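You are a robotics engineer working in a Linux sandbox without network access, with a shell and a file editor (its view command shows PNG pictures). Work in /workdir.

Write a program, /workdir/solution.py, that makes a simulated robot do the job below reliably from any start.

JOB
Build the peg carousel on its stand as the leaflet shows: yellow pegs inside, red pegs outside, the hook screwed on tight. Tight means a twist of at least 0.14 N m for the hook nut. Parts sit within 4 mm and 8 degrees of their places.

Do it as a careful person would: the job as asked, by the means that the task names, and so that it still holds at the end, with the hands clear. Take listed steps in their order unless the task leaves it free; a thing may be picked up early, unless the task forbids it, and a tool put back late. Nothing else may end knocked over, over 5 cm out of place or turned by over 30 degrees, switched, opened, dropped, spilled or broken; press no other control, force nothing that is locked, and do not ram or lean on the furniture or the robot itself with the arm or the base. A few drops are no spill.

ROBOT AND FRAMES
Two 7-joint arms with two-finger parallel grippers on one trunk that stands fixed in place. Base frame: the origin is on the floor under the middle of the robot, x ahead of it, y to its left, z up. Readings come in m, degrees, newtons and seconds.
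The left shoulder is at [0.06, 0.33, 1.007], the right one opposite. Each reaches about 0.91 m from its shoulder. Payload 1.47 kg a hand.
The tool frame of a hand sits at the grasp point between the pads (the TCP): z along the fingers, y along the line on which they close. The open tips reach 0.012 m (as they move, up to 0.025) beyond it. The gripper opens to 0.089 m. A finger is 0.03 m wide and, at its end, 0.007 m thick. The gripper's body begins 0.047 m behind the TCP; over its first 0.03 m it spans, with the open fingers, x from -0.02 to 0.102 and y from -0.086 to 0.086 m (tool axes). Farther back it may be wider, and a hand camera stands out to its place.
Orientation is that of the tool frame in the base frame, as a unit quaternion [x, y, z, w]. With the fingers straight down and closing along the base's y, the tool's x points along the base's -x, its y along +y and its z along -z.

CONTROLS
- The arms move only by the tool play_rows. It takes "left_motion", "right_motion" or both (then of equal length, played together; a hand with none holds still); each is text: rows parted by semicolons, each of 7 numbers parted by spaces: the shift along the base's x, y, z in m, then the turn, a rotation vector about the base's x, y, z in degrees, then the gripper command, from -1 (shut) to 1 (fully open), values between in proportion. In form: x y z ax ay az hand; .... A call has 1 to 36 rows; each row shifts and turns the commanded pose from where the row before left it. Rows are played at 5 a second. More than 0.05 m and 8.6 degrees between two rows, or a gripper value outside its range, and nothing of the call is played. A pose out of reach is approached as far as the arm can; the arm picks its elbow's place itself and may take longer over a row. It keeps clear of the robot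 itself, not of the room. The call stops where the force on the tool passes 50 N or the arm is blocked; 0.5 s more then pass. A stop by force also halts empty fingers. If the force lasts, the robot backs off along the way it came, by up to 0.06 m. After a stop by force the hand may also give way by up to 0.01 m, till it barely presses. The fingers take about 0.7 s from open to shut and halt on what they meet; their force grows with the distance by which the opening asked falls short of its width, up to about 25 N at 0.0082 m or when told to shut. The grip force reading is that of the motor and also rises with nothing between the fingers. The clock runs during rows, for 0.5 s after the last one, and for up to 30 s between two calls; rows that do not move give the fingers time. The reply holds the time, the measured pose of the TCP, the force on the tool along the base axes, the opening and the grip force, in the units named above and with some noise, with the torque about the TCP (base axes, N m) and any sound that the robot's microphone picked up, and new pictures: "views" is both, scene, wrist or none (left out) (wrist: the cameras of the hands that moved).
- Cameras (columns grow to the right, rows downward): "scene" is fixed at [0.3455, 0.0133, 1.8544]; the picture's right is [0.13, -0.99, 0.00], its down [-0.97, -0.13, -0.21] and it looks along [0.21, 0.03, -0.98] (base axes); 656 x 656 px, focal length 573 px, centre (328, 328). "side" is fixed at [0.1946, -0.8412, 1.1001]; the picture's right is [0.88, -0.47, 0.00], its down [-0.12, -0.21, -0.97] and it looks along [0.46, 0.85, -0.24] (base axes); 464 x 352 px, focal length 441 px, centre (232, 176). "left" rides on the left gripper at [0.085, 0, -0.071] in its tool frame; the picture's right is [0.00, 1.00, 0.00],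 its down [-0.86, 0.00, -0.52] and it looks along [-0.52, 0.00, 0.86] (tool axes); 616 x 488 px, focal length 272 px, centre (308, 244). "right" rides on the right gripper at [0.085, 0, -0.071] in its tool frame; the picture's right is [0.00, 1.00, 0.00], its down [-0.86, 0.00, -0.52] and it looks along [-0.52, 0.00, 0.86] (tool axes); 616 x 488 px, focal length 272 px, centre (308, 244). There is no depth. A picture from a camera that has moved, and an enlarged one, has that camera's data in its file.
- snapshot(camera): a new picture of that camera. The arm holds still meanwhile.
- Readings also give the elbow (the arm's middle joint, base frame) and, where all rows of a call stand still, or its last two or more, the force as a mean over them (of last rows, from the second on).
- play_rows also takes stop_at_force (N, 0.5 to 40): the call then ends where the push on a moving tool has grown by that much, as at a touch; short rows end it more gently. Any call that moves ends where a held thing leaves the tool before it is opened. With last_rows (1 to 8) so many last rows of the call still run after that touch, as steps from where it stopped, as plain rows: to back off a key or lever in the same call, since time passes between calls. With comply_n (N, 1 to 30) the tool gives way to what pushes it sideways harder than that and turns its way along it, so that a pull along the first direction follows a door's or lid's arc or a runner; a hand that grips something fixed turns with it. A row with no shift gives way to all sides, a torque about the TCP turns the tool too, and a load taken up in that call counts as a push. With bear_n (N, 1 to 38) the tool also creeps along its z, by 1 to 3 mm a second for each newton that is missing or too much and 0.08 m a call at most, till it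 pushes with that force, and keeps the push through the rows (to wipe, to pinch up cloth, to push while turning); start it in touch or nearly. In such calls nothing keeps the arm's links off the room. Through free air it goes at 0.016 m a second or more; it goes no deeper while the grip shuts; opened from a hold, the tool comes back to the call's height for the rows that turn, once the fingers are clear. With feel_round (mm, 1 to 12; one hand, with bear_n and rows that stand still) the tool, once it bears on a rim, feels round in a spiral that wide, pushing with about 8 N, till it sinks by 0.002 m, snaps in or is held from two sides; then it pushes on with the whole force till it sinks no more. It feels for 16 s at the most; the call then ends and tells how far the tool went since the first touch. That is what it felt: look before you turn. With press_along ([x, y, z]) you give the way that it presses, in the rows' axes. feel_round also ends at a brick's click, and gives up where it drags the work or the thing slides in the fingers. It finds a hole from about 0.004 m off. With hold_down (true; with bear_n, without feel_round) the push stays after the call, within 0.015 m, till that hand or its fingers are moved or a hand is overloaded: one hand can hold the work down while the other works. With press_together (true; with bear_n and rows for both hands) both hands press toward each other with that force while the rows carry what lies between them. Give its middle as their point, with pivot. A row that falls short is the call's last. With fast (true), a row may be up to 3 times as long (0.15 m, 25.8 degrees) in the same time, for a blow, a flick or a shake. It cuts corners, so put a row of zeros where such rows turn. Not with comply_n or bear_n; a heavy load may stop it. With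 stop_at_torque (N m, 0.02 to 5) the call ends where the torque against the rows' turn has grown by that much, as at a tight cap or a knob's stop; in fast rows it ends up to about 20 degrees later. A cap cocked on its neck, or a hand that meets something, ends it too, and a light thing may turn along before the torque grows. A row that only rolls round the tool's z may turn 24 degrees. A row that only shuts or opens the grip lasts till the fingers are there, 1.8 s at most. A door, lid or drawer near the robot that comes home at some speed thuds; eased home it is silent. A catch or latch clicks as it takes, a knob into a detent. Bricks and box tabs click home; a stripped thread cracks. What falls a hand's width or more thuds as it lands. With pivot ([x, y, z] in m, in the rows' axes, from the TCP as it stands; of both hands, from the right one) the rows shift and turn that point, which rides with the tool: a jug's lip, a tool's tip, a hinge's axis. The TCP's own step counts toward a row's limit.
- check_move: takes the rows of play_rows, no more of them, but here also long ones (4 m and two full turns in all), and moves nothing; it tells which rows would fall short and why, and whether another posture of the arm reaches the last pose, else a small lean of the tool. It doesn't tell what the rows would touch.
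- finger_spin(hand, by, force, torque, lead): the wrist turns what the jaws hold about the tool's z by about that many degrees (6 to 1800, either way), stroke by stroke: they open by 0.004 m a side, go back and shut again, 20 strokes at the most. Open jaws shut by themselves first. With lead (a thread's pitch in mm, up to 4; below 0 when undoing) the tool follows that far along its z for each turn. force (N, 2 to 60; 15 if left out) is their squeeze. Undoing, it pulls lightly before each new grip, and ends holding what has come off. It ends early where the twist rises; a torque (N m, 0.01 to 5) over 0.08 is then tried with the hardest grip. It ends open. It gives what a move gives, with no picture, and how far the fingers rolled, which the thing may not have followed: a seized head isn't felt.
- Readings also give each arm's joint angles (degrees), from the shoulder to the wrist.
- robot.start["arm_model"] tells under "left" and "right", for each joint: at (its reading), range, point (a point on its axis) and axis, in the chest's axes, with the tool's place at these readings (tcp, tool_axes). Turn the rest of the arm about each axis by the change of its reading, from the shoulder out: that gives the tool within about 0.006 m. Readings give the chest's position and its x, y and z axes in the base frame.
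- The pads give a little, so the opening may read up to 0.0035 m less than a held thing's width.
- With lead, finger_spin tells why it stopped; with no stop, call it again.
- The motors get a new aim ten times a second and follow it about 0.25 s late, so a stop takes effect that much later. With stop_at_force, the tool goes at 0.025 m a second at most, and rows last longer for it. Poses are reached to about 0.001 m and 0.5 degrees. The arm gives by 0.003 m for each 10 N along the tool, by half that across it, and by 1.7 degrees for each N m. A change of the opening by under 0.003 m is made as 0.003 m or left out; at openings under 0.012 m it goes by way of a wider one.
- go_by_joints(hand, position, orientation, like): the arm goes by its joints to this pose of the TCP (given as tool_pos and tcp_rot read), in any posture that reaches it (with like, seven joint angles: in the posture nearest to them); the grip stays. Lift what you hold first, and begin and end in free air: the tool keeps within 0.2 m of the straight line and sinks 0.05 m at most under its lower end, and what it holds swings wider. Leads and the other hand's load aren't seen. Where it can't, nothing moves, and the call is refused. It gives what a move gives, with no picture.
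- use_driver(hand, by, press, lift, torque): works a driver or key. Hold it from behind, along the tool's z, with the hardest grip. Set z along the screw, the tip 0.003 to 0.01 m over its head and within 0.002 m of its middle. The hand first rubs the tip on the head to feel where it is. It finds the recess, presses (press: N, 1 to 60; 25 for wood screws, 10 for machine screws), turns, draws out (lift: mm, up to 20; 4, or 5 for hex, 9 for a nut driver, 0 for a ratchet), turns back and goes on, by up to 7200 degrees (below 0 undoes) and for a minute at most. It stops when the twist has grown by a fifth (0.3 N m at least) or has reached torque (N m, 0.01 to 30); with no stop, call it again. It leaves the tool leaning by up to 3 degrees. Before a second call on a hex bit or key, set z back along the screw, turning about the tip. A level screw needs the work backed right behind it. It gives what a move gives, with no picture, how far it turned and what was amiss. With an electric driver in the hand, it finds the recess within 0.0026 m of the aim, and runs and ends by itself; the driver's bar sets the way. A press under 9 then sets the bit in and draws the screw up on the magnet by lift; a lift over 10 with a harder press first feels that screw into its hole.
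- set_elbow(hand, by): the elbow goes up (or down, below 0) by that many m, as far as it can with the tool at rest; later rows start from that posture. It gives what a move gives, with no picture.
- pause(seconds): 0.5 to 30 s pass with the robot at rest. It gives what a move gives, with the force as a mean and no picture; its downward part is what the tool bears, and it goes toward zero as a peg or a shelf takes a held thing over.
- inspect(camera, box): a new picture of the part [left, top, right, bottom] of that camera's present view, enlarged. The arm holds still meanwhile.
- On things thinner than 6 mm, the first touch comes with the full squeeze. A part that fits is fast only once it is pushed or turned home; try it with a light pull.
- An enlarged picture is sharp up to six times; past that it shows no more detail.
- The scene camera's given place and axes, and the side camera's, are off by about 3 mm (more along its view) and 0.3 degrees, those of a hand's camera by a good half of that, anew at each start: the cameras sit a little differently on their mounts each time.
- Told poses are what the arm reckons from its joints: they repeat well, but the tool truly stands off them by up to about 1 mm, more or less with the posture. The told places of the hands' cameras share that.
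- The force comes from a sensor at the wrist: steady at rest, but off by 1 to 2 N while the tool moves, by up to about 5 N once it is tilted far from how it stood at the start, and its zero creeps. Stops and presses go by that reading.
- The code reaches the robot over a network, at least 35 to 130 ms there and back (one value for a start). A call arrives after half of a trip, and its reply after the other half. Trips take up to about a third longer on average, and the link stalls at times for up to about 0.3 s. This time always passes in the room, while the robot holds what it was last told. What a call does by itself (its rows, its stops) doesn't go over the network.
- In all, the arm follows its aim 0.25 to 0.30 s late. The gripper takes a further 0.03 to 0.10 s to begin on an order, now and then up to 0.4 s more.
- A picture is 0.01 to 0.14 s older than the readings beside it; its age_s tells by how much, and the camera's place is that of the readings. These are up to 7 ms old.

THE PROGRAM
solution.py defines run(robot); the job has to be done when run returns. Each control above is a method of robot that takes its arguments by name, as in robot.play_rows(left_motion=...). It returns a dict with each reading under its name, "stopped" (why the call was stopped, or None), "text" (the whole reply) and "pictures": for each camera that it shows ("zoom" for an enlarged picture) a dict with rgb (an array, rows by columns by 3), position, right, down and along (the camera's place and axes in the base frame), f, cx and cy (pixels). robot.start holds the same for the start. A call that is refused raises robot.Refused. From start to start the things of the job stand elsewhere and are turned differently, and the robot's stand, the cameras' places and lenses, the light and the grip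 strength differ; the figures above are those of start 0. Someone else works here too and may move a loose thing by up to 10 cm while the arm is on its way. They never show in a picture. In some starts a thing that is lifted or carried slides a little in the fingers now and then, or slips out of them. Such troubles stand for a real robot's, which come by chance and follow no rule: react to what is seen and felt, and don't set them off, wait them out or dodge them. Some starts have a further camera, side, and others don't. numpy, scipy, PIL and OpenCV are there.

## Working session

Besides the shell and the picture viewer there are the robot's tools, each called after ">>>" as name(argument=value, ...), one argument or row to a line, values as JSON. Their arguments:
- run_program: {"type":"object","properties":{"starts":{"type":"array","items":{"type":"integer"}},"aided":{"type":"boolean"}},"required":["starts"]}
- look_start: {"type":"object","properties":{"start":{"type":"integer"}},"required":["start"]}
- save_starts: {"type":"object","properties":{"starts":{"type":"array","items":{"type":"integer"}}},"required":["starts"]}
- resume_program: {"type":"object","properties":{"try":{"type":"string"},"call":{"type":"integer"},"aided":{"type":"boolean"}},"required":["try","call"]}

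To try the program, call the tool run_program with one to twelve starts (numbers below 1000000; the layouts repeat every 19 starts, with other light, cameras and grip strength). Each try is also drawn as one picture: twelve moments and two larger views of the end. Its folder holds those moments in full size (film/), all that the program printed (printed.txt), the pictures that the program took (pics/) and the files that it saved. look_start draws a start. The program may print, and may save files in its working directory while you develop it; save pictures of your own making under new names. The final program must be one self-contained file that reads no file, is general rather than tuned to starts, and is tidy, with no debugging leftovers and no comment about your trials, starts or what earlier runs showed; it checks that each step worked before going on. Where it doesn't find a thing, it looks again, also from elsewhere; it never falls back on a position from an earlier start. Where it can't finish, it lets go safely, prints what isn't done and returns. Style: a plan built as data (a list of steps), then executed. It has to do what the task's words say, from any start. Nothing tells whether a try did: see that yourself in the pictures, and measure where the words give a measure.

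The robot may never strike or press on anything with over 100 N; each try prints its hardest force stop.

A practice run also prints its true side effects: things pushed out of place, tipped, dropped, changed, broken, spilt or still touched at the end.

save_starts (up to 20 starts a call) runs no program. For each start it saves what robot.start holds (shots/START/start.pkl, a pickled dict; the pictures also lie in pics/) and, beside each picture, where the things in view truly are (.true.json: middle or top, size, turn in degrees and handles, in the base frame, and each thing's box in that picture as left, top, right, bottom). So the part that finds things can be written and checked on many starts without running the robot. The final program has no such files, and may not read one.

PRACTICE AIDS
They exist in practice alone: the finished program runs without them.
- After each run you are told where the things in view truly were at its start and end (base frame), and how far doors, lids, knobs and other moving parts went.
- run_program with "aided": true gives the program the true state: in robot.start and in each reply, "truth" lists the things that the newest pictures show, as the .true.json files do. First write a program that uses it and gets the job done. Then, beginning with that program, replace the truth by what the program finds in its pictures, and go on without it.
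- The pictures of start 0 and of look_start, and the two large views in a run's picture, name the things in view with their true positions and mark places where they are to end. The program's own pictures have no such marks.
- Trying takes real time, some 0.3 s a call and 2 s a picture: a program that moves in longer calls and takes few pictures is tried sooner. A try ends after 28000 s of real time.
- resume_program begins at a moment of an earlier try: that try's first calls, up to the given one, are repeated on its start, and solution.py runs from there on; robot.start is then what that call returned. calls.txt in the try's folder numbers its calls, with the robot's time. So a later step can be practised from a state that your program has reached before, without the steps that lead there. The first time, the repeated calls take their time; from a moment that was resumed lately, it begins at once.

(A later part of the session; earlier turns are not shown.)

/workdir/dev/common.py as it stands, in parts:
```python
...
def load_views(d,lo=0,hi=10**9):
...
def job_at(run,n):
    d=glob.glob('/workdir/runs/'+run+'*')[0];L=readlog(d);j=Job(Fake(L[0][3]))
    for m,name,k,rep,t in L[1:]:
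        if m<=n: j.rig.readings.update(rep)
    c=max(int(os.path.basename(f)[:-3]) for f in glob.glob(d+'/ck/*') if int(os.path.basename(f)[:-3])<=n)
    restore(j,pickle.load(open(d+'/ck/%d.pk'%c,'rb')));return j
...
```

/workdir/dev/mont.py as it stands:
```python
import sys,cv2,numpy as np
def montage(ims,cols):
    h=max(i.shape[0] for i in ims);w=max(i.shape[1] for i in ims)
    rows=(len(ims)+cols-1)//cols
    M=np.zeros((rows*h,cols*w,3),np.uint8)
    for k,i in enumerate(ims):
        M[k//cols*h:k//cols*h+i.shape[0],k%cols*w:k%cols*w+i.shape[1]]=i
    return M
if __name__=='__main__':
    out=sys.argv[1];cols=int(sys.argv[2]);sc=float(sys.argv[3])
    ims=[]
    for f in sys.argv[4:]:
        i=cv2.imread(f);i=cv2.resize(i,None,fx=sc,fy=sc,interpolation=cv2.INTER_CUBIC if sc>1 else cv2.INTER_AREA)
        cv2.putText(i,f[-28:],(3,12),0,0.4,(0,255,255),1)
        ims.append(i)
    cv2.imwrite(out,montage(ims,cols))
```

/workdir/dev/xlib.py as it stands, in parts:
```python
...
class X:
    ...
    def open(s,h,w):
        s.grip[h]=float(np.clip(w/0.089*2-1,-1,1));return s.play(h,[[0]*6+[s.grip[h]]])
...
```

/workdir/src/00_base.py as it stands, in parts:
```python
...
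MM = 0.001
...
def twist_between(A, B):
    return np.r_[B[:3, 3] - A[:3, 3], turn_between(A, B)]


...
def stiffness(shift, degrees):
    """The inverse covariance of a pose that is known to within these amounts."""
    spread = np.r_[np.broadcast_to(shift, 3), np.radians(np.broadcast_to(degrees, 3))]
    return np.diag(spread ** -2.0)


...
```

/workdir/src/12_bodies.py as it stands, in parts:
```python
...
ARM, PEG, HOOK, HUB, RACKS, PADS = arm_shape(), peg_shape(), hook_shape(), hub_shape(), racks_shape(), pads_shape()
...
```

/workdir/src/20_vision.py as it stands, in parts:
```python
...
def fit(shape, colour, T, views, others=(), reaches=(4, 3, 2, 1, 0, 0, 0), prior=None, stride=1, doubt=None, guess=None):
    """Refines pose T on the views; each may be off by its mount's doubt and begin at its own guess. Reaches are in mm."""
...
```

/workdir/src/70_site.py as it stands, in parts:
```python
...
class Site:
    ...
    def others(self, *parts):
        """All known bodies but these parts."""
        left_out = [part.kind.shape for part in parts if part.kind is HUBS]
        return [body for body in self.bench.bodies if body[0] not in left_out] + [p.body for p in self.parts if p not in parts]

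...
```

```bash
cd /workdir && cat > dev/t7.py <<'E'
exec(open('dev/common.py').read())
for run in sys.argv[1:]:
  rig,V=load_views('runs/'+run,0,420);j=job_at(run,70);hub=j.bench.hub;print(run)
  for v in V:
    if v.cam=='scene': continue
    v.mount=j.rig.hands[v.cam].camera.mount
    if np.linalg.norm(v.eye-hub[:3,3])>.36 or v.f/np.linalg.norm(v.eye-hub[:3,3])<2000: continue
    k=j if v.n<70 else job_at(run,v.n) if np.linalg.norm(v.eye-hub[:3,3])<.17 and v.n%3==0 else None
    if not k: continue
    f=fit(HUB,'light',k.hub.part.pose,[v],k.others(k.hub.part),(4,3,2,1,0,0,0),stiffness(5*MM,(.1,.1,3)),doubt=.1*MM)
    if f.expected>100 and f.score>.7: print(' ',v.n,v.cam[0],round(f.score,2),f.expected,(twist_between(hub,f.pose)*[1e3,1e3,1e3,57,57,57]).round(1)[[0,1,2,5]],'eye',((v.eye-hub[:3,3])*1e3).round())
E
python dev/t7.py 034_start4 034_start3 2>&1 | head -50
```

```text
034_start4
  7 l 0.98 219 [ 0.2 -0.2 -0.5  0. ] eye [-134.  -38.  307.]
  10 l 0.98 227 [-0.3 -0.7  0.3 -0. ] eye [-29. 110. 161.]
  15 r 0.98 230 [ 0.6  0.2 -0.8 -0. ] eye [-133.   -1.  306.]
  18 r 0.98 227 [ 0.2  1.1 -0.8  0. ] eye [ -28. -110.  158.]
  174 l 0.88 148 [-0.3 -0.9 -0.2  0. ] eye [ 22. -14. 151.]
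034_start3
  7 l 0.98 232 [-0.4 -0.5 -0.1 -0. ] eye [-138.    5.  298.]
  10 l 0.98 220 [-0.8 -0.1 -0.4 -0. ] eye [-29. 105. 157.]
  15 r 0.98 230 [ 1.  -0.4 -0.6 -0.1] eye [-133.    3.  299.]
  18 r 0.98 226 [ 0.5  0.7  0.4 -0. ] eye [ -26. -102.  154.]
  144 l 0.92 163 [-0.9 -0.2  0.7  0.3] eye [ 42. -23. 125.]
  204 l 0.86 135 [-1.   0.4  0.7 -0.3] eye [ -4.  55. 118.]
```

```bash
cd /workdir && wc -l src/* && cat dev/build.sh && cat src/80_job.py
```

```text
   126 src/00_base.py
   149 src/10_shapes.py
    53 src/12_bodies.py
   307 src/20_vision.py
    76 src/30_kinematics.py
    59 src/40_clutter.py
   244 src/50_robot.py
    74 src/60_bench.py
   112 src/62_kinds.py
   160 src/64_survey.py
   252 src/66_planner.py
   229 src/70_site.py
   516 src/80_job.py
    41 src/90_run.py
  2398 total
#!/bin/bash
# build.sh [experiment files...]  -> solution.py with the dev hook;  RESUME="run n" to start from a checkpoint
cd /workdir && rm -f dev/resume.json
[ -n "$RESUME" ] && python -c "import json;d,n='$RESUME'.split();json.dump([d,int(n)],open('dev/resume.json','w'))"
cat src/*.py "$@" dev/hook.py > solution.py && python -c "import ast;ast.parse(open('solution.py').read())"


# ---------------------------------------------------------------- handling the parts

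PITCH, TWIST, RING_PLAY, STROKE_END = 1.5 * MM, 0.25, 62, 110
HOME, DIP = 2.5 * MM, 8 * MM
CHANCE = np.random.default_rng(0)


class Job(Site):
    """Picks, passes and sets in the parts."""

    def whims(self, kind):
        """Chance costs for a station's grips that grow with the setbacks in a row, so that a new try differs."""
        return 0.5 * max(0, self.setbacks - 1) * (CHANCE.random() + CHANCE.random(len(kind.grips)))

    def pick_stations(self, parts, clutter=None):
        stations = []
        for part in parts:
            around = clutter or self.clutter(part)
            if all(around.spacing(part.kind.shape, raised(part.pose, d), MM) > -1.5 * MM for d in (0.012, 0.025, 0.045)):
                stations += [Station(hand, part, part.pose, around, self.whims(part.kind)) for hand in self.hands]
        return stations

    def seat_stations(self, seat):
        clutter = self.clutter()
        return [Station(hand, seat, raised(seat.pose @ twin, seat.kind.slack), clutter, self.whims(seat.kind))
                for hand in self.hands for twin in seat.kind.twins]

    def bare_spots(self, part):
        """Some places on the mat, clear of the carousel, where the part could lie; each with its cost."""
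        future = [(seat.kind.shape, seat.pose) for seat in self.seats if not seat.part]
        taken = np.vstack([carry(T, shape.cloud)[:, :2] for shape, T in self.others(part) + future if shape is not MAT])
        spots = self.bench.grid(range(-120, 101, 20), range(-400, 401, 20))
        spots = spots[np.linalg.norm(spots[:, :2] - self.bench.hub[:2, 3], axis=1) > 0.175 + part.kind.shape.radius / 2]
        extent = np.linalg.norm((part.corners - part.middle)[:, :2], axis=1).max()
        free = np.minimum(cKDTree(taken).query(spots[:, :2])[0] - extent, 0.035)
        cost = 60 * (0.035 - free) + 2 * np.linalg.norm(spots - part.middle, axis=1) + 3 * ramp(spots[:, 0], 0.6, 0.9)
        cost += ramp(np.linalg.norm((spots - part.middle)[:, :2], axis=1), 0.05, 0.03)
        return [(spots[k], cost[k]) for k in np.argsort(cost)[:12:3]]

    def parking_stations(self, part, hands, attitude, grip=None):
        """Stations on bare stretches of the mat, for the part in this attitude or turned from it about the vertical."""
        clutter, stations = self.clutter(part), []
        for (spot, cost), hand, yaw in itertools.product(self.bare_spots(part), hands, range(0, 360, 45)):
            R = turn(yaw) @ attitude
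            at = pose(R, spot - R @ part.kind.shape.middle)
            lowest = carry(at, part.kind.shape.corners)[:, 2].min() - MM
            drop = max(0, lowest + 2 * MM - carry(at @ inverse(grip.pose), hand.shape.corners)[:, 2].min()) if grip else 0
            at = raised(at, spot[2] - lowest + drop)
            if clutter.spacing(part.kind.shape, at, 4 * MM) >= 4 * MM:
                stations.append(Station(hand, part, at, clutter, cost + 100 * drop, grip and [grip]))
        return stations

    def plan(self, seats):
        """The best transfer of a loose part into one of these seats; hard seats get the first choice."""
        picks = self.pick_stations([part for part in self.loose if part.kind is seats[0].kind])
        places = [self.seat_stations(seat) for seat in seats]
        direct = [transfer for stations in places if picks and (transfer := direct_transfer(picks, stations))]
        best = max((t for t in direct if t.cost < 7), key=lambda t: t.cost, default=None)
        if best or not picks:
            return best
        spots = self.bench.grid([-90], (-110, 0, 110), (170, 220))
        passed = passed_transfer(picks, sum(places, []), self.airspace_ground(self.clutter()), spots)
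        return min(direct + [passed] * bool(passed), key=lambda t: t.cost, default=None)

    def airspace_ground(self, clutter):
        return Clutter(clutter.bodies, lambda points: self.bench.ground(points) + LOOSE_LAYER)

    def close_in(self, hand, part, grip, back, prior):
        """From the hover: measures the part, goes down on it and shuts the fingers."""
        before = part.pose
        if not self.refit(part, hand.camera.look(part.corners, 0.006), (4, 3, 2, 1, 0, 0, 0), prior=prior, doubt=0.1 * MM):
            raise Setback(f"the {part.kind.name} is not where it was")
        if part.score < 0.5 or np.linalg.norm(part.middle - carry(before, part.kind.shape.middle)) > 0.008:
            raise Setback(f"the {part.kind.name} does not lie as it did")
        hover, tool = hand.tool, part.pose @ inverse(grip.pose)
        try:
            if not hand.move(shifted(tool, back * 0.05), shifted(tool, back * 0.016), step=0.012):
                hand.play([shifted(tool, back * d) for d in (0.011, 0.006, 0.002, 0)], stop_at_force=7)
            if np.linalg.norm(hand.tool[:3, 3] - tool[:3, 3]) > 3 * MM:
                raise Setback(f"the fingers were stopped short of the {part.kind.name}")
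            hand.seize(part, grip)
        except Setback:
            hand.move(shifted(tool, back * 0.05), hover, step=0.012)
            raise

    def pick(self, hold):
        hand, part = hold.hand, hold.station.target
        self.retire(hand.other)
        self.go(hand, shifted(part.pose @ inverse(hold.grip.pose), hold.back * HOVER), hold.opening * MM)
        try:
            self.close_in(hand, part, hold.grip, hold.back, stiffness((2 * MM, 2 * MM, 0.8 * MM), (1, 1, 3)))
        except Setback:
            self.lose(part)
            raise
        self.loose.remove(part)
        hand.withdraw(UP)
        return hand

    def measure_load(self, hand, views):
        """Finds how the part now sits between the pads; returns how far its corners have moved.

        Where only its gripped end is in sight, neither a turn nor a slide along the line of sight can be told.
        """
        part, before, pads = hand.load, hand.load.corners, hand.tool @ pose(None, UP * 0.018)
        slope = np.linalg.inv(twist_map(pads, part.pose[:3, 3]))
        far = sum((np.linalg.norm(visible_edges(*part.body, view, (), 1)[0] - pads[:3, 3], axis=1) > 0.025).sum() for view in views)
        best = None
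        for shift, degrees, reaches in ((3 * MM, 5, (3, 2, 1, 0, 0, 0)), (10 * MM, 25, (10, 8, 6, 5, 4, 3, 2, 1, 0, 0, 0))):
            prior = slope.T @ stiffness((shift, 0.4 * MM, shift), (0.8, degrees, 0.8) if far > 25 else 0.05) @ slope
            found = fit(part.kind.shape, part.kind.colour, part.pose, views, self.others(), reaches, prior, doubt=0.1 * MM)
            best = found if not best or found.score > best.score + 0.1 else best
            if best.score > 0.7:
                break
        part.score = best.score
        _FITS.append((part.kind.shape, best, ())); log("   far", far, best.expected)
        if best.score < 0.35:
            raise Setback(f"the {part.kind.name} cannot be made out in the fingers")
        sight = unit(pads[:3, 3] - views[0].eye) * (far <= 25)
        part.pose = shifted(best.pose, sight * (sight @ (part.pose - best.pose)[:3, 3]))
        hand.grip = inverse(hand.tool) @ part.pose
        return np.linalg.norm(part.corners - before, axis=1).max()

    def measure_from_aside(self, hand):
        """Has the other hand's camera look how the part sits in the fingers."""
        other, part, across = hand.other, hand.load, hand.tool[:3, 1]
        side = across * np.sign(across @ (other.rest[:3, 3] - part.middle))
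        goal = other.vantage(part.middle, unit(side + 0.7 * UP), 0.24, self.airspace(other))
        if goal is not None:
            self.go(other, goal, FULL_OPENING)
            with suppress(Setback):
                self.measure_load(hand, other.camera.look(part.corners, 0.02))
            self.retire(other)

    def hand_over(self, giver, step):
        taker, part = step.taker, giver.load
        self.go(giver, step.pose @ inverse(giver.grip))
        if self.measure_load(giver, giver.camera.look(part.corners)) > 4 * MM:
            giver.move(step.pose @ inverse(giver.grip))
        tool = part.pose @ inverse(step.grip.pose)
        self.go(taker, tool @ pose(None, -UP * HOVER), (step.grip.width + PASS_PLAY) * MM)
        self.close_in(taker, part, step.grip, -tool[:3, 2], stiffness(1.2 * MM, 1))
        giver.release(round(giver.reading("opening") / MM) + PASS_PLAY)
        giver.move(giver.tool @ pose(None, -UP * HOVER), step=0.012)
        self.retire(giver)
        return taker

    def let_go(self, hand, hold):
        hand.release(hold.opening)
        hand.withdraw(hold.back)

    def sight_host(self, hand, host, views):
        """The host's pose as the hand's camera has it; where the load hides it, the hand steps aside to look."""
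        start = hand.tool
        for aside in ((0, 0), (-0.04, 0), (0, 0.04), (0, -0.04), (-0.03, 0.03), (-0.03, -0.03)):
            if any(aside):
                look = raised(shifted(start, start[:3, :2] @ aside * (1, 1, 0)), 0.005)
                if hand.room(self.clutter(), look).min() < 0.005 or not hand.reaches([look])[0]:
                    continue
                hand.move(raised(start, 0.005), look)
                views = hand.camera.look(host.outline, 0.005)
            if seen := self.sight(host, views, [hand.load.body]):
                return seen.pose
        raise Setback(f"the {host.kind.name} is not where it was")

    def line_up(self, hand, seat, twin, height):
        """Holds the part so high over its seat, as the hand's camera has both; returns the seat's pose."""
        part, host = hand.load, seat.host.part
        for _ in range(3):
            views = hand.camera.look(np.vstack([part.corners, host.outline]), 0.005)
            moved = self.measure_load(hand, views)
            goal = self.sight_host(hand, host, views) @ seat.offset @ twin
            if self.clutter().spacing(hand.shape, raised(goal, seat.kind.slack) @ inverse(hand.grip), MM) < -MM:
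                raise Setback(f"the {part.kind.name} has turned too far in the fingers")
            hand.home_in(raised(goal, height) @ inverse(hand.grip))
            if moved < 5 * MM:
                return goal
        raise Setback(f"the {part.kind.name} does not stay put in the fingers")

    def lower(self, hand, goal, down_to, step, force=3.5):
        """Lowers the held part toward a pose until it touches; returns the height that is left."""
        height = (hand.load.pose - goal)[2, 3]
        steps = np.linspace(height, down_to, 2 + int(abs(height - down_to) / step))[1:]
        hand.play([raised(goal, z) @ inverse(hand.grip) for z in steps], stop_at_force=force)
        return (hand.load.pose - goal)[2, 3]

    def insert(self, hand, seat, goal):
        """Lowers an arm into its slot and tells whether it entered; if not, takes it up again."""
        start, left = hand.tool, self.lower(hand, goal, -0.5 * MM, 2 * MM)
        if left > 0.75 * seat.kind.entry:
            hand.move(start)
            return False
        if left > HOME:
            left = self.lower(hand, goal, -0.5 * MM, 2 * MM, force=10)
        hand.load.pose = raised(goal, left)
        return True

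    def hang(self, hand, seat, goal):
        """Lowers a peg into its hole as far as it goes freely and tells whether it entered; if not, takes it up again.

        The light carousel would tip under a peg that misses rather than stop it, so it is watched on the way.
        """
        start, mouth, before = hand.tool, goal[:3, 3], self.glance(hand)
        lever = np.linalg.norm(mouth - self.hub.part.pose[:3, 3]) - 0.02
        for upper, lower in itertools.pairwise((seat.kind.entry, seat.kind.entry - DIP, seat.kind.slack + 2 * MM)):
            left, after = self.lower(hand, goal, lower, 2 * MM), self.glance(hand)
            tipped = self.tipped(mouth, np.degrees((upper - left) / lever))
            if left > lower + 0.6 * DIP or self.moved_share(before, after, tipped) > 0.3:
                hand.move(start, step=0.012)
                return False
            before = after
        hand.load.pose = raised(goal, left)
        return True

    def arm_end(self, number):
        """What is uppermost at the outer end of an arm, and the point where it can be held down."""
        arm, hole = self.arm_seats[number % 6], self.groups["the outer holes"][number % 6]
        return (hole.part, carry(hole.pose, hole.kind.crown)) if hole.part else (arm.part, carry(arm.pose, (0.093, 0, 0.012)))

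    def press(self, *targets):
        """Presses a part at a point with the shut fingertips, past the even drag of its fit, until the force rises.

        With a second target, the other hand holds that down meanwhile, so that the carousel cannot tip.
        Returns how far above the point the part has come to a stop.
        """
        parts, points = zip(*targets)
        tools = pressing_poses(self.hands, points, self.clutter(*parts))
        if not tools:
            raise Setback(f"the fingers cannot get at the {parts[0].kind.name} to press it")
        presser = next(iter(tools))

        def poses(z):
            return {hand: raised(tool, z if hand is presser else max(z - PRESS_HOVER / 2, min(z / 2, 0))) for hand, tool in tools.items()}

        def travel(start, end, **options):
            path = [poses(z) for z in np.linspace(start, end, 2 + int(abs(end - start) / (3 * MM)))[1:]]
            motions = {f"{hand.name}_motion": ";".join(hand.rows([step[hand] for step in path])) for hand in tools}
            return self.rig.call("play_rows", **motions, **options)["stopped"]

        hovers = sorted(poses(PRESS_HOVER).items(), key=lambda item: np.linalg.norm((item[0].tool - item[1])[:3, 3]))
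        self.retire(hovers[0][0].other)
        for hand, hover in hovers:
            self.go(hand, hover, 0.0)
        zero, forces, height = presser.reading("contact_force")[2], [], np.inf
        for start, end in itertools.pairwise((PRESS_HOVER, 5 * MM, *np.arange(-1, -12, -2) * MM)):
            stopped = travel(start, end, stop_at_force=20)
            forces.append(presser.reading("contact_force")[2] - zero)
            log("   press", end * 1e3, [(((h.tool - T)[:3, 3] * 1e3).round(1), h.reading("contact_force")[2]) for h, T in tools.items()], round(forces[-1], 1))
            if stopped or forces[-1] > forces[0] + 2.5:
                height = np.mean([(hand.tool - tool)[2, 3] for hand, tool in tools.items()])
                break
        travel(end, PRESS_HOVER)
        return height

    def settle(self, hand, seat):
        """Looks at a part in its seat and presses it home, unless it is an arm that is home already."""
        proud, targets = self.check(hand, seat), [(seat.part, carry(seat.pose, seat.kind.crown))]
        if seat.kind is not ARMS:
            proud = self.press(*targets, self.arm_end(self.arm_seats.index(seat.host) + 3))
        elif proud > HOME:
            proud = self.press(*targets)
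        if proud > HOME:
            raise Setback(f"a {seat.kind.name} does not go home")
        seat.part.pose, seat.home = raised(seat.part.pose, (seat.pose - seat.part.pose)[2, 3]), True

    def level(self):
        """Looks how the carousel sits on its stand and, while it is tipped, presses its high side down."""
        if not all(seat.part for seat in self.arm_seats):
            return
        for azimuth, hand in itertools.product((150, 110, 180), self.hands):
            hub = self.hub.part.pose
            found = self.sight_carousel(hand) if self.watch(hand, hub[:3, 3], azimuth, 45, 0.3) else None
            if found is not None:
                self.turn_carousel(heading(found[:3, 0] @ hub[:3, :3]))
                if lean(found[:3, 2]) < 2:
                    return
                highest = np.argmax([(found @ slot)[2, 3] for slot in SLOTS])
                self.press(self.arm_end(highest), self.arm_end(highest + 3))
        raise Setback("the carousel does not sit level on its stand")

    def start_thread(self, hand, seat, goal):
        """Turns the hook onto the stud and tries it with a light pull; tells whether it holds."""
        hook, start = hand.load, hand.tool
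        touch = raised(goal, self.lower(hand, goal, 5 * MM, 1.2 * MM))
        angles = np.arange(0, ROLL - hand.reading("joint angles")[6], 7.5)
        path = [touch @ pose(turn(-angle)) @ inverse(hand.grip) for angle in angles]
        hand.play(path[:np.append(hand.reaches(path, 0), False).argmin()], bear_n=3, stop_at_torque=0.15)
        if self.comes_along(hand):
            return True
        hand.move(raised(hand.tool, (start - hand.tool)[2, 3]))
        self.go(hand, start)
        return False

    def comes_along(self, hand):
        """Whether the carousel rises with the hook when that is lifted a little; if so, it is set back."""
        low, before = hand.tool, self.glance(hand)
        for _ in range(4):
            if (hand.tool - low)[2, 3] < 3 * MM:
                hand.play([raised(hand.tool, d * MM) for d in (1, 2, 3)])
        if self.moved_share(before, self.glance(hand), raised(self.hub.part.pose, (hand.tool - low)[2, 3])) < 0.3:
            return False
        self.lower(hand, low @ hand.grip, -MM, 1.2 * MM)
        return True

    def tighten(self):
        """Screws the hook down by its ring, half a turn at a time, until it takes the full twist."""
        seat = self.groups["the stud"][0]
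        if seat.home:
            return
        hook, nominal = seat.part, next(grip for grip in HOOKS.grips if seating_cost(HOOKS, grip) == 0)
        above = pose(facing(0), hook.pose[:3, 3] + UP * inverse(nominal.pose)[2, 3])
        hand = min(self.hands, key=lambda hand: hand.chain.solve(above[None], 0)[1][0])
        base = hand.chain.solve(above[None], 0)[0][0, 6]

        def at(roll):
            return pose(facing(base - roll), hook.pose[:3, 3] + UP * inverse(nominal.pose)[2, 3])

        def ring_roll(least):
            return (base - heading(hook.pose[:, 0]) - least) % 180 + least

        self.retire(hand.other)
        self.go(hand, hand.drawn_in(raised(at(ring_roll(-ROLL)), 0.03)), RING_PLAY * MM)
        self.check(hand, seat)
        hook.pose = pose(turn(heading(hook.pose[:, 0])), hook.pose[:3, 3])
        roll = ring_roll(-ROLL - 10)
        self.go(hand, hand.drawn_in(raised(at(roll), 0.03)), RING_PLAY * MM)
        hand.move(at(roll), step=0.012, stop_at_force=8)
        for _ in range(20):
            zero = hand.reading("torque")[2]
            hand.play([], 0.0)
            if not 5 * MM < hand.reading("opening") < 11 * MM:
                hand.release(RING_PLAY)
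                hand.withdraw(UP)
                raise Setback("the fingers have missed the hook's ring")
            tight = self.stroke(hand, at, roll, zero)
            turned = (base - heading(hand.tool[:, 0]) - roll + 20) % 360 - 20
            log("   stroke", round(roll), round(turned), hand.reading("contact_force"), hand.reading("torque"))
            hook.pose = raised(hook.pose, -PITCH * turned / 360) @ pose(turn(-turned))
            hand.release(RING_PLAY)
            if tight:
                break
            roll += turned - 180
            hand.play([at(angle) for angle in np.linspace(roll + 180, roll, 10)] + [at(roll)])
        hand.withdraw(UP)
        if self.check(hand, seat) > 4 * MM or not tight:
            raise Setback("the hook does not come down tight")
        seat.home = True

    def stroke(self, hand, at, roll, zero):
        """Turns the gripped hook from this roll of the wrist as far as it goes; tells whether it came tight."""
        first, last = roll, STROKE_END

        def threaded(angle):
            return raised(at(angle), -PITCH * (angle - first) / 360)

        while roll < last - 10:
            angles = np.linspace(roll, last, 2 + int((last - roll) / 7.6))[1:]
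            if not hand.play([threaded(angle) for angle in angles], stop_at_torque=0.1):
                return False
            roll += (heading(at(roll)[:, 0]) - heading(hand.tool[:, 0]) + 20) % 360 - 20
            for _ in range(10):
                roll += 1
                hand.play([hand.tool @ pose(turn(1))])
                log("   twist", hand.reading("torque")[2] - zero)
                if hand.reading("torque")[2] - zero > TWIST:
                    return True
        return False

    def set_in(self, hand, hold):
        seat, part = hold.station.target, hand.load
        twin = inverse(seat.pose) @ raised(hold.station.pose, -seat.kind.slack)
        height = seat.kind.entry + 0.007
        self.go(hand, raised(seat.pose @ twin, height + 0.002) @ inverse(hand.grip))
        for attempt in range(4):
            if attempt == 1:
                self.measure_from_aside(hand)
            goal = self.line_up(hand, seat, twin, height)
            if {ARMS: self.insert, HOOKS: self.start_thread}.get(seat.kind, self.hang)(hand, seat, goal):
                break
        else:
            raise Setback(f"the {part.kind.name} does not go into its place")
        seat.part = part
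        self.let_go(hand, hold)
        if seat.kind is not HOOKS:
            self.settle(hand, seat)

    def sight_seated(self, hand, seat):
        """Measures a part in its seat, as the hand's camera has both; tells whether it is seen to be there."""
        part, host, fits = seat.part, seat.host.part, []
        views = hand.camera.look(np.vstack([part.corners, host.outline]), 0.008)
        seen = self.sight(host, views, []) if host.kind is ARMS else None
        place = (seen.pose if seen else host.pose) @ seat.offset
        for height in sorted((0, 7 * MM, 14 * MM), key=lambda height: abs(height - seat.misfit(part.pose)[1])):
            fits.append(fit(part.kind.shape, part.kind.colour, pose(part.pose[:3, :3], place[:3, 3] + UP * height), views,
                            self.others(part), (4, 3, 2, 1, 0, 0, 0), stiffness((0.5 * MM, 0.5 * MM, 4 * MM), 2), doubt=0.1 * MM))
            if fits[-1].score > 0.75:
                break
        best = max(fits, key=lambda f: f.score)
        beside, proud, askew = seat.misfit(best.pose, place)
        log("   check", part.kind.name, [round(f.score, 2) for f in fits], best.expected, "beside %.1f proud %.1f askew %.1f" % (beside * 1e3, proud * 1e3, askew))
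        shot("check")
        if best.score < 0.4 or best.expected < 20 or beside > 5 * MM or askew > 12:
            return False
        part.pose = best.pose if host.kind is HUBS else seat.pose @ inverse(place) @ best.pose
        return True

    def check(self, hand, seat):
        """Makes sure that a part is in its seat, if need be from other sides; returns how far it stands proud."""
        part, nearest = seat.part, self.rig.hands["left" if seat.pose[1, 3] > 0 else "right"]
        if hand and self.sight_seated(hand, seat) or any(
                self.watch(looker, part.middle, azimuth, 55, 0.2) and self.sight_seated(looker, seat)
                for looker, azimuth in ((nearest, 130), (nearest, 60), (nearest.other, 150))):
            return seat.misfit(part.pose)[1]
        seat.part, seat.home = None, False
        self.lose(part)
        raise Setback(f"the {part.kind.name} is not in its place")

    def set_down(self, hand, hold):
        part = hand.load
        self.go(hand, raised(hold.station.pose, 0.04) @ inverse(hand.grip))
        with suppress(Setback):
            self.measure_load(hand, hand.camera.look(part.corners))
        hand.move(raised(hold.station.pose, 0.03) @ inverse(hand.grip))
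        self.lower(hand, hold.station.pose, -1.5 * MM, 3 * MM)
        self.let_go(hand, hold)
        self.loose.append(part)
        if not self.refit(part, hand.camera.look(part.corners), (4, 3, 2, 1, 0, 0, 0), prior=stiffness(2 * MM, 3)):
            self.lose(part)

    def put_away(self, hand):
        """Sets the held part down on the mat: upright if it nearly is, else with the fingers pointing down."""
        part = hand.load
        grip = Grip(hand.grip, round(hand.reading("opening") / MM), 0, (), ())
        attitudes = [turn(heading(part.pose[:, 0]))] * bool(lean(part.pose[:3, 2]) < 40)
        for attitude in attitudes + [facing(0, pitch) @ hand.grip[:3, :3] for pitch in (0, 25)]:
            for hold in best_holds(self.parking_stations(part, [hand], attitude, grip), 1):
                return self.set_down(hand, hold)
        raise Setback(f"there is no room to set the {part.kind.name} down")

    def park(self, part):
        """Moves a loose part out of the way; tells whether there was a way to."""
        picks = self.pick_stations([part])
        transfer = picks and direct_transfer(picks, self.parking_stations(part, self.hands, part.pose[:3, :3]))
        if transfer:
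            self.set_down(self.pick(transfer.pick), transfer.place)
        return bool(transfer)

    def shadowed(self, part):
        """Whether the finished carousel would keep the hands from the part."""
        if np.linalg.norm((part.middle - self.bench.hub[:3, 3])[:2]) > 0.25:
            return False
        finished = self.bench.clutter([(seat.kind.shape, seat.pose) for seat in self.seats])
        with_it, without = (best_holds(self.pick_stations([part], clutter), 1) for clutter in (finished, self.bench.clutter()))
        return bool(without) and (not with_it or with_it[0].cost > without[0].cost + 1.0)

    def make_room(self):
        waiting = [part for part in self.loose if self.shadowed(part)]
        for part in waiting * 2:
            if self.shadowed(part):
                self.park(part)

    def balancing(self, group):
        """The group's free seats whose filling leaves the carousel lopsided by one part at the most."""
        ways = {seat: units((seat.pose - self.bench.hub)[:2, 3]) for seat in self.groups[group]}
        weight = sum(way for seat, way in ways.items() if seat.part)
        tilts = {seat: np.linalg.norm(weight + way) for seat, way in ways.items() if not seat.part}
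        return [seat for seat, tilt in tilts.items() if tilt < max(1.2, min(tilts.values()) + 0.1)]

    def free(self, kind):
        """Moves a part of the kind, or else a neighbour of one, to where there is more room."""
        own = [part for part in self.loose if part.kind is kind]
        near = [part for part in self.loose if part not in own and own
                and cKDTree(part.outline).query(np.vstack([other.outline for other in own]))[0].min() < 0.05]
        if not any(map(self.park, sorted(own + near, key=lambda part: CHANCE.random() + 0.7 * (part in near)))):
            raise Setback(f"no {kind.name} is within reach")

    def fill(self, group):
        """Brings a part into each seat of the group."""
        for seat in self.groups[group]:
            if seat.part and not seat.home and seat.kind is not HOOKS:
                self.settle(None, seat)
        moved = 0
        while seats := [seat for seat in self.groups[group] if not seat.part]:
            transfer = self.plan(self.balancing(group)) or self.plan(seats)
            if transfer:
                hand = self.pick(transfer.pick)
                for step in transfer.passes:
                    hand = self.hand_over(hand, step)
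                self.set_in(hand, transfer.place)
                self.setbacks = 0
            elif (moved := moved + 1) > 4:
                raise Setback(f"no {seats[0].kind.name} can be brought to {group}")
            else:
                self.free(seats[0].kind)

    def look_over(self):
        """With the hands clear, makes sure from above that every part is in its place."""
        for hand in self.hands:
            self.retire(hand)
        views = self.rig.scene.look(self.spokes)
        for seat in self.seats:
            seat.part.pose = pose(seat.part.pose[:3, :3], seat.pose[:3, 3])
            if not self.refit(seat.part, views, (5, 4, 3, 2, 1, 0, 0, 0), prior=stiffness(MM, (0.3, 0.3, 2))):
                seat.home = self.check(None, seat) < 3.5 * MM
        for hand in self.hands:
            self.retire(hand)
        if not all(seat.home for seat in self.seats):
            raise Setback("a part has come loose")

    def empty_hands(self):
        """Sets down whatever is held and takes the hands away."""
        for hand in sorted(self.hands, key=lambda hand: hand.load is not None):
            if hand.load:
                self.put_away(hand)
            self.retire(hand)
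```

```bash
cd /workdir && cat src/70_site.py
```

```text
# ---------------------------------------------------------------- what is where

LOOSE_LAYER = 0.065


class Site:
    """The robot at the bench, with what it knows of the loose parts and of the carousel so far."""

    def __init__(self, robot):
        self.rig = Rig(robot)
        self.hands = list(self.rig.hands.values())
        self.bench, self.loose, self.missed, self.surveys = None, [], [], 0
        self.setbacks = 0
        self.hub = Seat(HUBS, None, np.eye(4))
        self.arm_seats = arms = [Seat(ARMS, self.hub, slot) for slot in SLOTS]
        self.groups = {"every other slot": arms[::2], "the slots between": arms[1::2],
                       "the stud": [Seat(HOOKS, self.hub, pose(None, (0, 0, 0.012)))],
                       "the inner holes": [Seat(YELLOW_PEGS, arm, pose(None, (0.054, 0, 0.012))) for arm in arms],
                       "the outer holes": [Seat(RED_PEGS, arm, pose(None, (0.100, 0, 0.012))) for arm in arms]}
        self.seats = [seat for group in self.groups.values() for seat in group]

    @property
    def parts(self):
        return self.loose + [seat.part for seat in self.seats if seat.part]

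    @property
    def spokes(self):
        """Points that span the carousel's arms."""
        return carry(self.bench.hub, prism(circle(130, 12), [12]) * MM)

    def others(self, *parts):
        """All known bodies but these parts."""
        left_out = [part.kind.shape for part in parts if part.kind is HUBS]
        return [body for body in self.bench.bodies if body[0] not in left_out] + [p.body for p in self.parts if p not in parts]

    def clutter(self, *without):
        return Clutter(self.others(*without), self.bench.ground)

    def airspace(self, hand):
        """What a travelling hand keeps clear of: also the other hand and any part that is not where it was."""
        load = [hand.other.load.body] if hand.other.load else []
        return Clutter(self.others() + hand.other.bodies + load, lambda points: self.bench.ground(points) + LOOSE_LAYER)

    def go(self, hand, goal, opening=None):
        """Travels to the goal; where no straight way suits the arm, by way of its rest."""
        if hand.route(goal, self.airspace(hand)) is None:
            self.retire(hand)
            above = raised(goal, max(0, self.bench.mat[2, 3] + 0.27 - goal[2, 3]))
            if hand.route(goal, self.airspace(hand)) is None and np.isfinite(hand.chain.solve(above[None], 3)[1][0]):
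                hand.swing(above)
        hand.travel(goal, self.airspace(hand), opening)

    def retire(self, hand):
        """Takes a hand to its rest, where it hides nothing and is in nobody's way."""
        if np.linalg.norm(hand.tool[:3, 3] - hand.rest[:3, 3]) < 0.01:
            return
        if self.bench and hand.route(hand.rest, self.airspace(hand)):
            hand.travel(hand.rest, self.airspace(hand))
        elif self.bench:
            hand.move(raised(hand.tool, max(0.0, self.bench.mat[2, 3] + 0.27 - hand.tool[2, 3])))
        if abs(hand.reading("joint angles") - hand.chain.solve(hand.rest[None])[0][0]).max() > 25 and not hand.swing(hand.rest):
            hand.move(pose(hand.tool[:3, :3], blend(hand.tool, hand.rest, 0.5)[:3, 3]))
            hand.swing(hand.rest)

    def watch(self, hand, target, azimuth, elevation, distance):
        """Brings the hand's camera to look at the target; tells whether it could."""
        self.retire(hand.other)
        goal = hand.vantage(target, way(side_of(hand.name) * azimuth, elevation), distance, self.airspace(hand))
        if goal is not None:
            self.go(hand, goal, FULL_OPENING)
        return goal is not None

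    def find_bench(self):
        """Finds the hub and the mat, and on them and on the finger pads how the cameras sit."""
        if self.hub.part:
            return
        cameras = [self.rig.scene, *(hand.camera for hand in self.hands)]
        for camera in cameras:
            camera.mount.offset = np.eye(4)
        for camera in cameras[:1] + cameras:
            view = camera.take(camera.whole().centre, 1)
            hub, likeness = spot(HUB_FACE, "light", view, (0.62, 0, 0.82), (0.25, 0.35), range(0, 60, 6))
            if likeness > 0.55:
                break
        else:
            raise Setback("the hub is not in sight")
        mat = spot(BARE_MAT, "mat", view, hub[:3, 3] - UP * HUB_HEIGHT, (0.1, 0.1), np.arange(-6, 7, 1.5))[0]
        self.bench = Bench(hub, mat)
        wide, close = [view], self.rig.scene.look(carry(hub, HUB.corners))
        for hand, (azimuth, elevation, distance) in itertools.product(self.hands, ((170, 62, 0.33), (110, 55, 0.19))):
            if self.watch(hand, hub[:3, 3], azimuth - 15 * (self.setbacks % 3), elevation, distance):
                wide.append(hand.camera.take(hand.camera.whole().centre, 1))
                close += hand.camera.look(carry(hub, HUB.corners), 0.004)
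        for view in wide[::-1]:
            view.balance(self.bench.grid(range(-150, 151, 20), range(-420, 421, 20)))
        self.bench = measured_bench(self.bench, close, wide, [view for view in wide if view.mount is not cameras[0].mount])
        self.hub.part = Part(HUBS, self.bench.hub)

    def refit(self, part, views, reaches=(2, 1, 0, 0), **options):
        """Measures a known part anew; tells whether the views bear it out."""
        found = fit(part.kind.shape, part.kind.colour, part.pose, views, self.others(part), reaches, **options)
        part.score = found.score
        if found.score > 0.4:
            part.pose = found.pose
        return found.score > 0.4

    def about_hub(self, degrees):
        axis = pose(None, self.bench.hub[:3, 3])
        return axis @ pose(turn(degrees)) @ inverse(axis)

    def turn_carousel(self, degrees):
        """Notes that the carousel has turned within its play on the stand."""
        for seat in (self.hub, *self.seats):
            if seat.part:
                seat.part.pose = self.about_hub(degrees) @ seat.part.pose

    def sight(self, host, views, loads):
        """The fit of the hub or of one of its arms, if the views bear it out; follows the carousel's turn."""
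        prior, fits = stiffness(1.0 * MM, (0.5, 1, 2) if host.kind is ARMS else (0.2, 0.2, 2)), []
        for yaw in (0, 2.5, -2.5, 5, -5):
            fits.append(fit(host.kind.shape, host.kind.colour, self.about_hub(yaw) @ host.pose, views,
                            self.others(host) + loads, (3, 2, 1, 0, 0, 0), prior, doubt=0.1 * MM))
            if fits[-1].score > 0.75 or fits[-1].expected < 35:
                break
        best = max(fits, key=lambda f: f.score)
        log("   host", [round(f.score, 2) for f in fits], best.expected, tw(host.pose, best.pose))
        if best.score < 0.5 or best.expected < 35:
            return None
        self.turn_carousel(heading(best.pose[:3, 0] @ host.pose[:3, :3]))
        return best

    def tipped(self, toward, degrees):
        """The hub's pose when the carousel has tipped toward a point, over the rim on which it stands."""
        hub = self.hub.part.pose
        out = unit((toward - hub[:3, 3]) * (1, 1, 0))
        rim = pose(None, hub[:3, 3] + 0.02 * out - 0.035 * UP)
        return rim @ pose(spin(np.cross(UP, out) * np.radians(degrees))) @ inverse(rim) @ hub

    def sight_carousel(self, hand):
        """The hub's pose as the hand's camera has its six arms, fitted as one, if it makes them out."""
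        views, hub = hand.camera.look(self.spokes), self.hub.part.pose
        others = self.others(*(seat.part for seat in self.arm_seats))
        guesses = [self.about_hub(yaw) @ hub for yaw in (0, -4, 4)] + [self.tipped(seat.pose[:3, 3], 6) for seat in self.arm_seats]
        fits = [fit(STAR, "blue", T, views, others, (10, 7, 5, 4, 3, 2, 1, 1, 0, 0), stiffness(3 * MM, 3), doubt=0.1 * MM) for T in guesses]
        best = max(fits, key=lambda f: f.merit)
        log("   star", [round(f.score, 2) for f in fits], best.expected, tw(self.hub.part.pose, best.pose))
        _FITS.append((STAR, best, others)); shot("star")
        return best.pose if best.score > 0.25 and best.expected > 300 else None

    def glance(self, hand):
        """A picture of the carousel past the hand's load."""
        view = hand.camera.look(self.spokes)[0]
        view.blockers.append(hand.load.body)
        return view

    def moved_share(self, before, after, moved):
        """How much of the way to another pose of its hub the carousel has gone between two glances."""
        hub, seated = self.hub.part.pose, [seat.part for seat in self.seats if seat.part]
        points = np.vstack([visible_edges(*part.body, before, self.others(part), 2)[0] for part in seated])
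        points = (points[:, None] + np.vstack([np.eye(3), -np.eye(3)]) * MM).reshape(-1, 3)
        shares = np.linspace(0, 1, 5)
        places = [carry(blend(hub, moved, share) @ inverse(hub), points) for share in shares]
        seen = after.shows(places[0]) & after.shows(places[-1])
        if seen.sum() < 100:
            raise Setback("the carousel is out of sight")

        def colours(view, at):
            return sample(cv2.GaussianBlur(view.rgb, (0, 0), 1.5), view.project(at[seen])[0][None])

        unlike = [abs(colours(after, at) - colours(before, points)).mean() for at in places]
        log("   unlike", np.round(unlike, 1), seen.sum())
        return shares[np.argmin(unlike)]

    def lacking(self, kind):
        return kind.count - sum(part.kind is kind for part in self.parts)

    def look_around(self, point):
        """Pictures of the table about a point, from three sides."""
        hand = self.rig.hands["left" if point[1] > 0 else "right"]
        ring = carry(pose(None, point), box(range(-240, 241, 30), range(-270, 271, 30), (0, 60)) * MM)
        ring = ring[self.bench.over_table(ring) & ~self.bench.by_leaflet(ring)]
        views = []
        for azimuth, elevation in ((100, 50), (175, 62), (-100, 50)):
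            if self.watch(hand, point, azimuth + 25 * ((self.surveys + 1) % 3 - 1), elevation, 0.36):
                views += hand.camera.look(ring, tiles=2)
        return views

    def survey(self):
        """Checks the known loose parts from above, and looks around until all the others are found."""
        for hand in self.hands:
            self.retire(hand)
        above = self.rig.scene.look(self.bench.grid(range(-207, 231, 40), range(-510, 511, 40), (-9, 60)), tiles=3)
        steady = stiffness(0.5 * MM, 0.5)
        for part in list(self.loose):
            seen = fit(part.kind.shape, part.kind.colour, part.pose, above, self.others(part), (2, 1, 0, 0), steady)
            if seen.expected > 15 and seen.score < 0.45:
                self.lose(part)
        halves, ends = list(self.bench.grid([0], (270, -270))), list(self.bench.grid((-90, 90), (100, -100)))
        missed = [np.r_[point[:2].clip(halves[1][:2] - 0.13, halves[0][:2] + 0.13), halves[0][2]] for point in self.missed]
        views = list(above)
        for points in (missed[:2], halves, None, ends[:2], ends[2:]):
            doubtful = [part for part in self.loose if part.score < SURE]
            if not doubtful and not any(map(self.lacking, KINDS)):
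                break
            points = [part.middle for part in doubtful[:2]] if points is None else points
            views += [view for point in points for view in self.look_around(point)]
            if points:
                self.search(views)
        self.missed, self.surveys = [], self.surveys + 1

    def search(self, views):
        self.loose = [part for part in self.loose if part.score >= SURE]
        found = []
        for kind in filter(self.lacking, KINDS):
            found += find_parts(kind, views, self.bench, self.others())[:self.lacking(kind)]
            self.loose += [part for part in found if part.kind is kind]
        for part in found:
            self.refit(part, views)
        for part, seat in itertools.product(found, self.seats):
            if seat.kind is part.kind and not seat.part and np.less(seat.misfit(part.pose), (5 * MM, 25 * MM, 12)).all():
                seat.part = part
                self.loose.remove(part)

    def lose(self, part):
        """Forgets where a part is, but not where to look for it first."""
        self.missed.append(part.middle)
        self.loose = [other for other in self.loose if other is not part]
```

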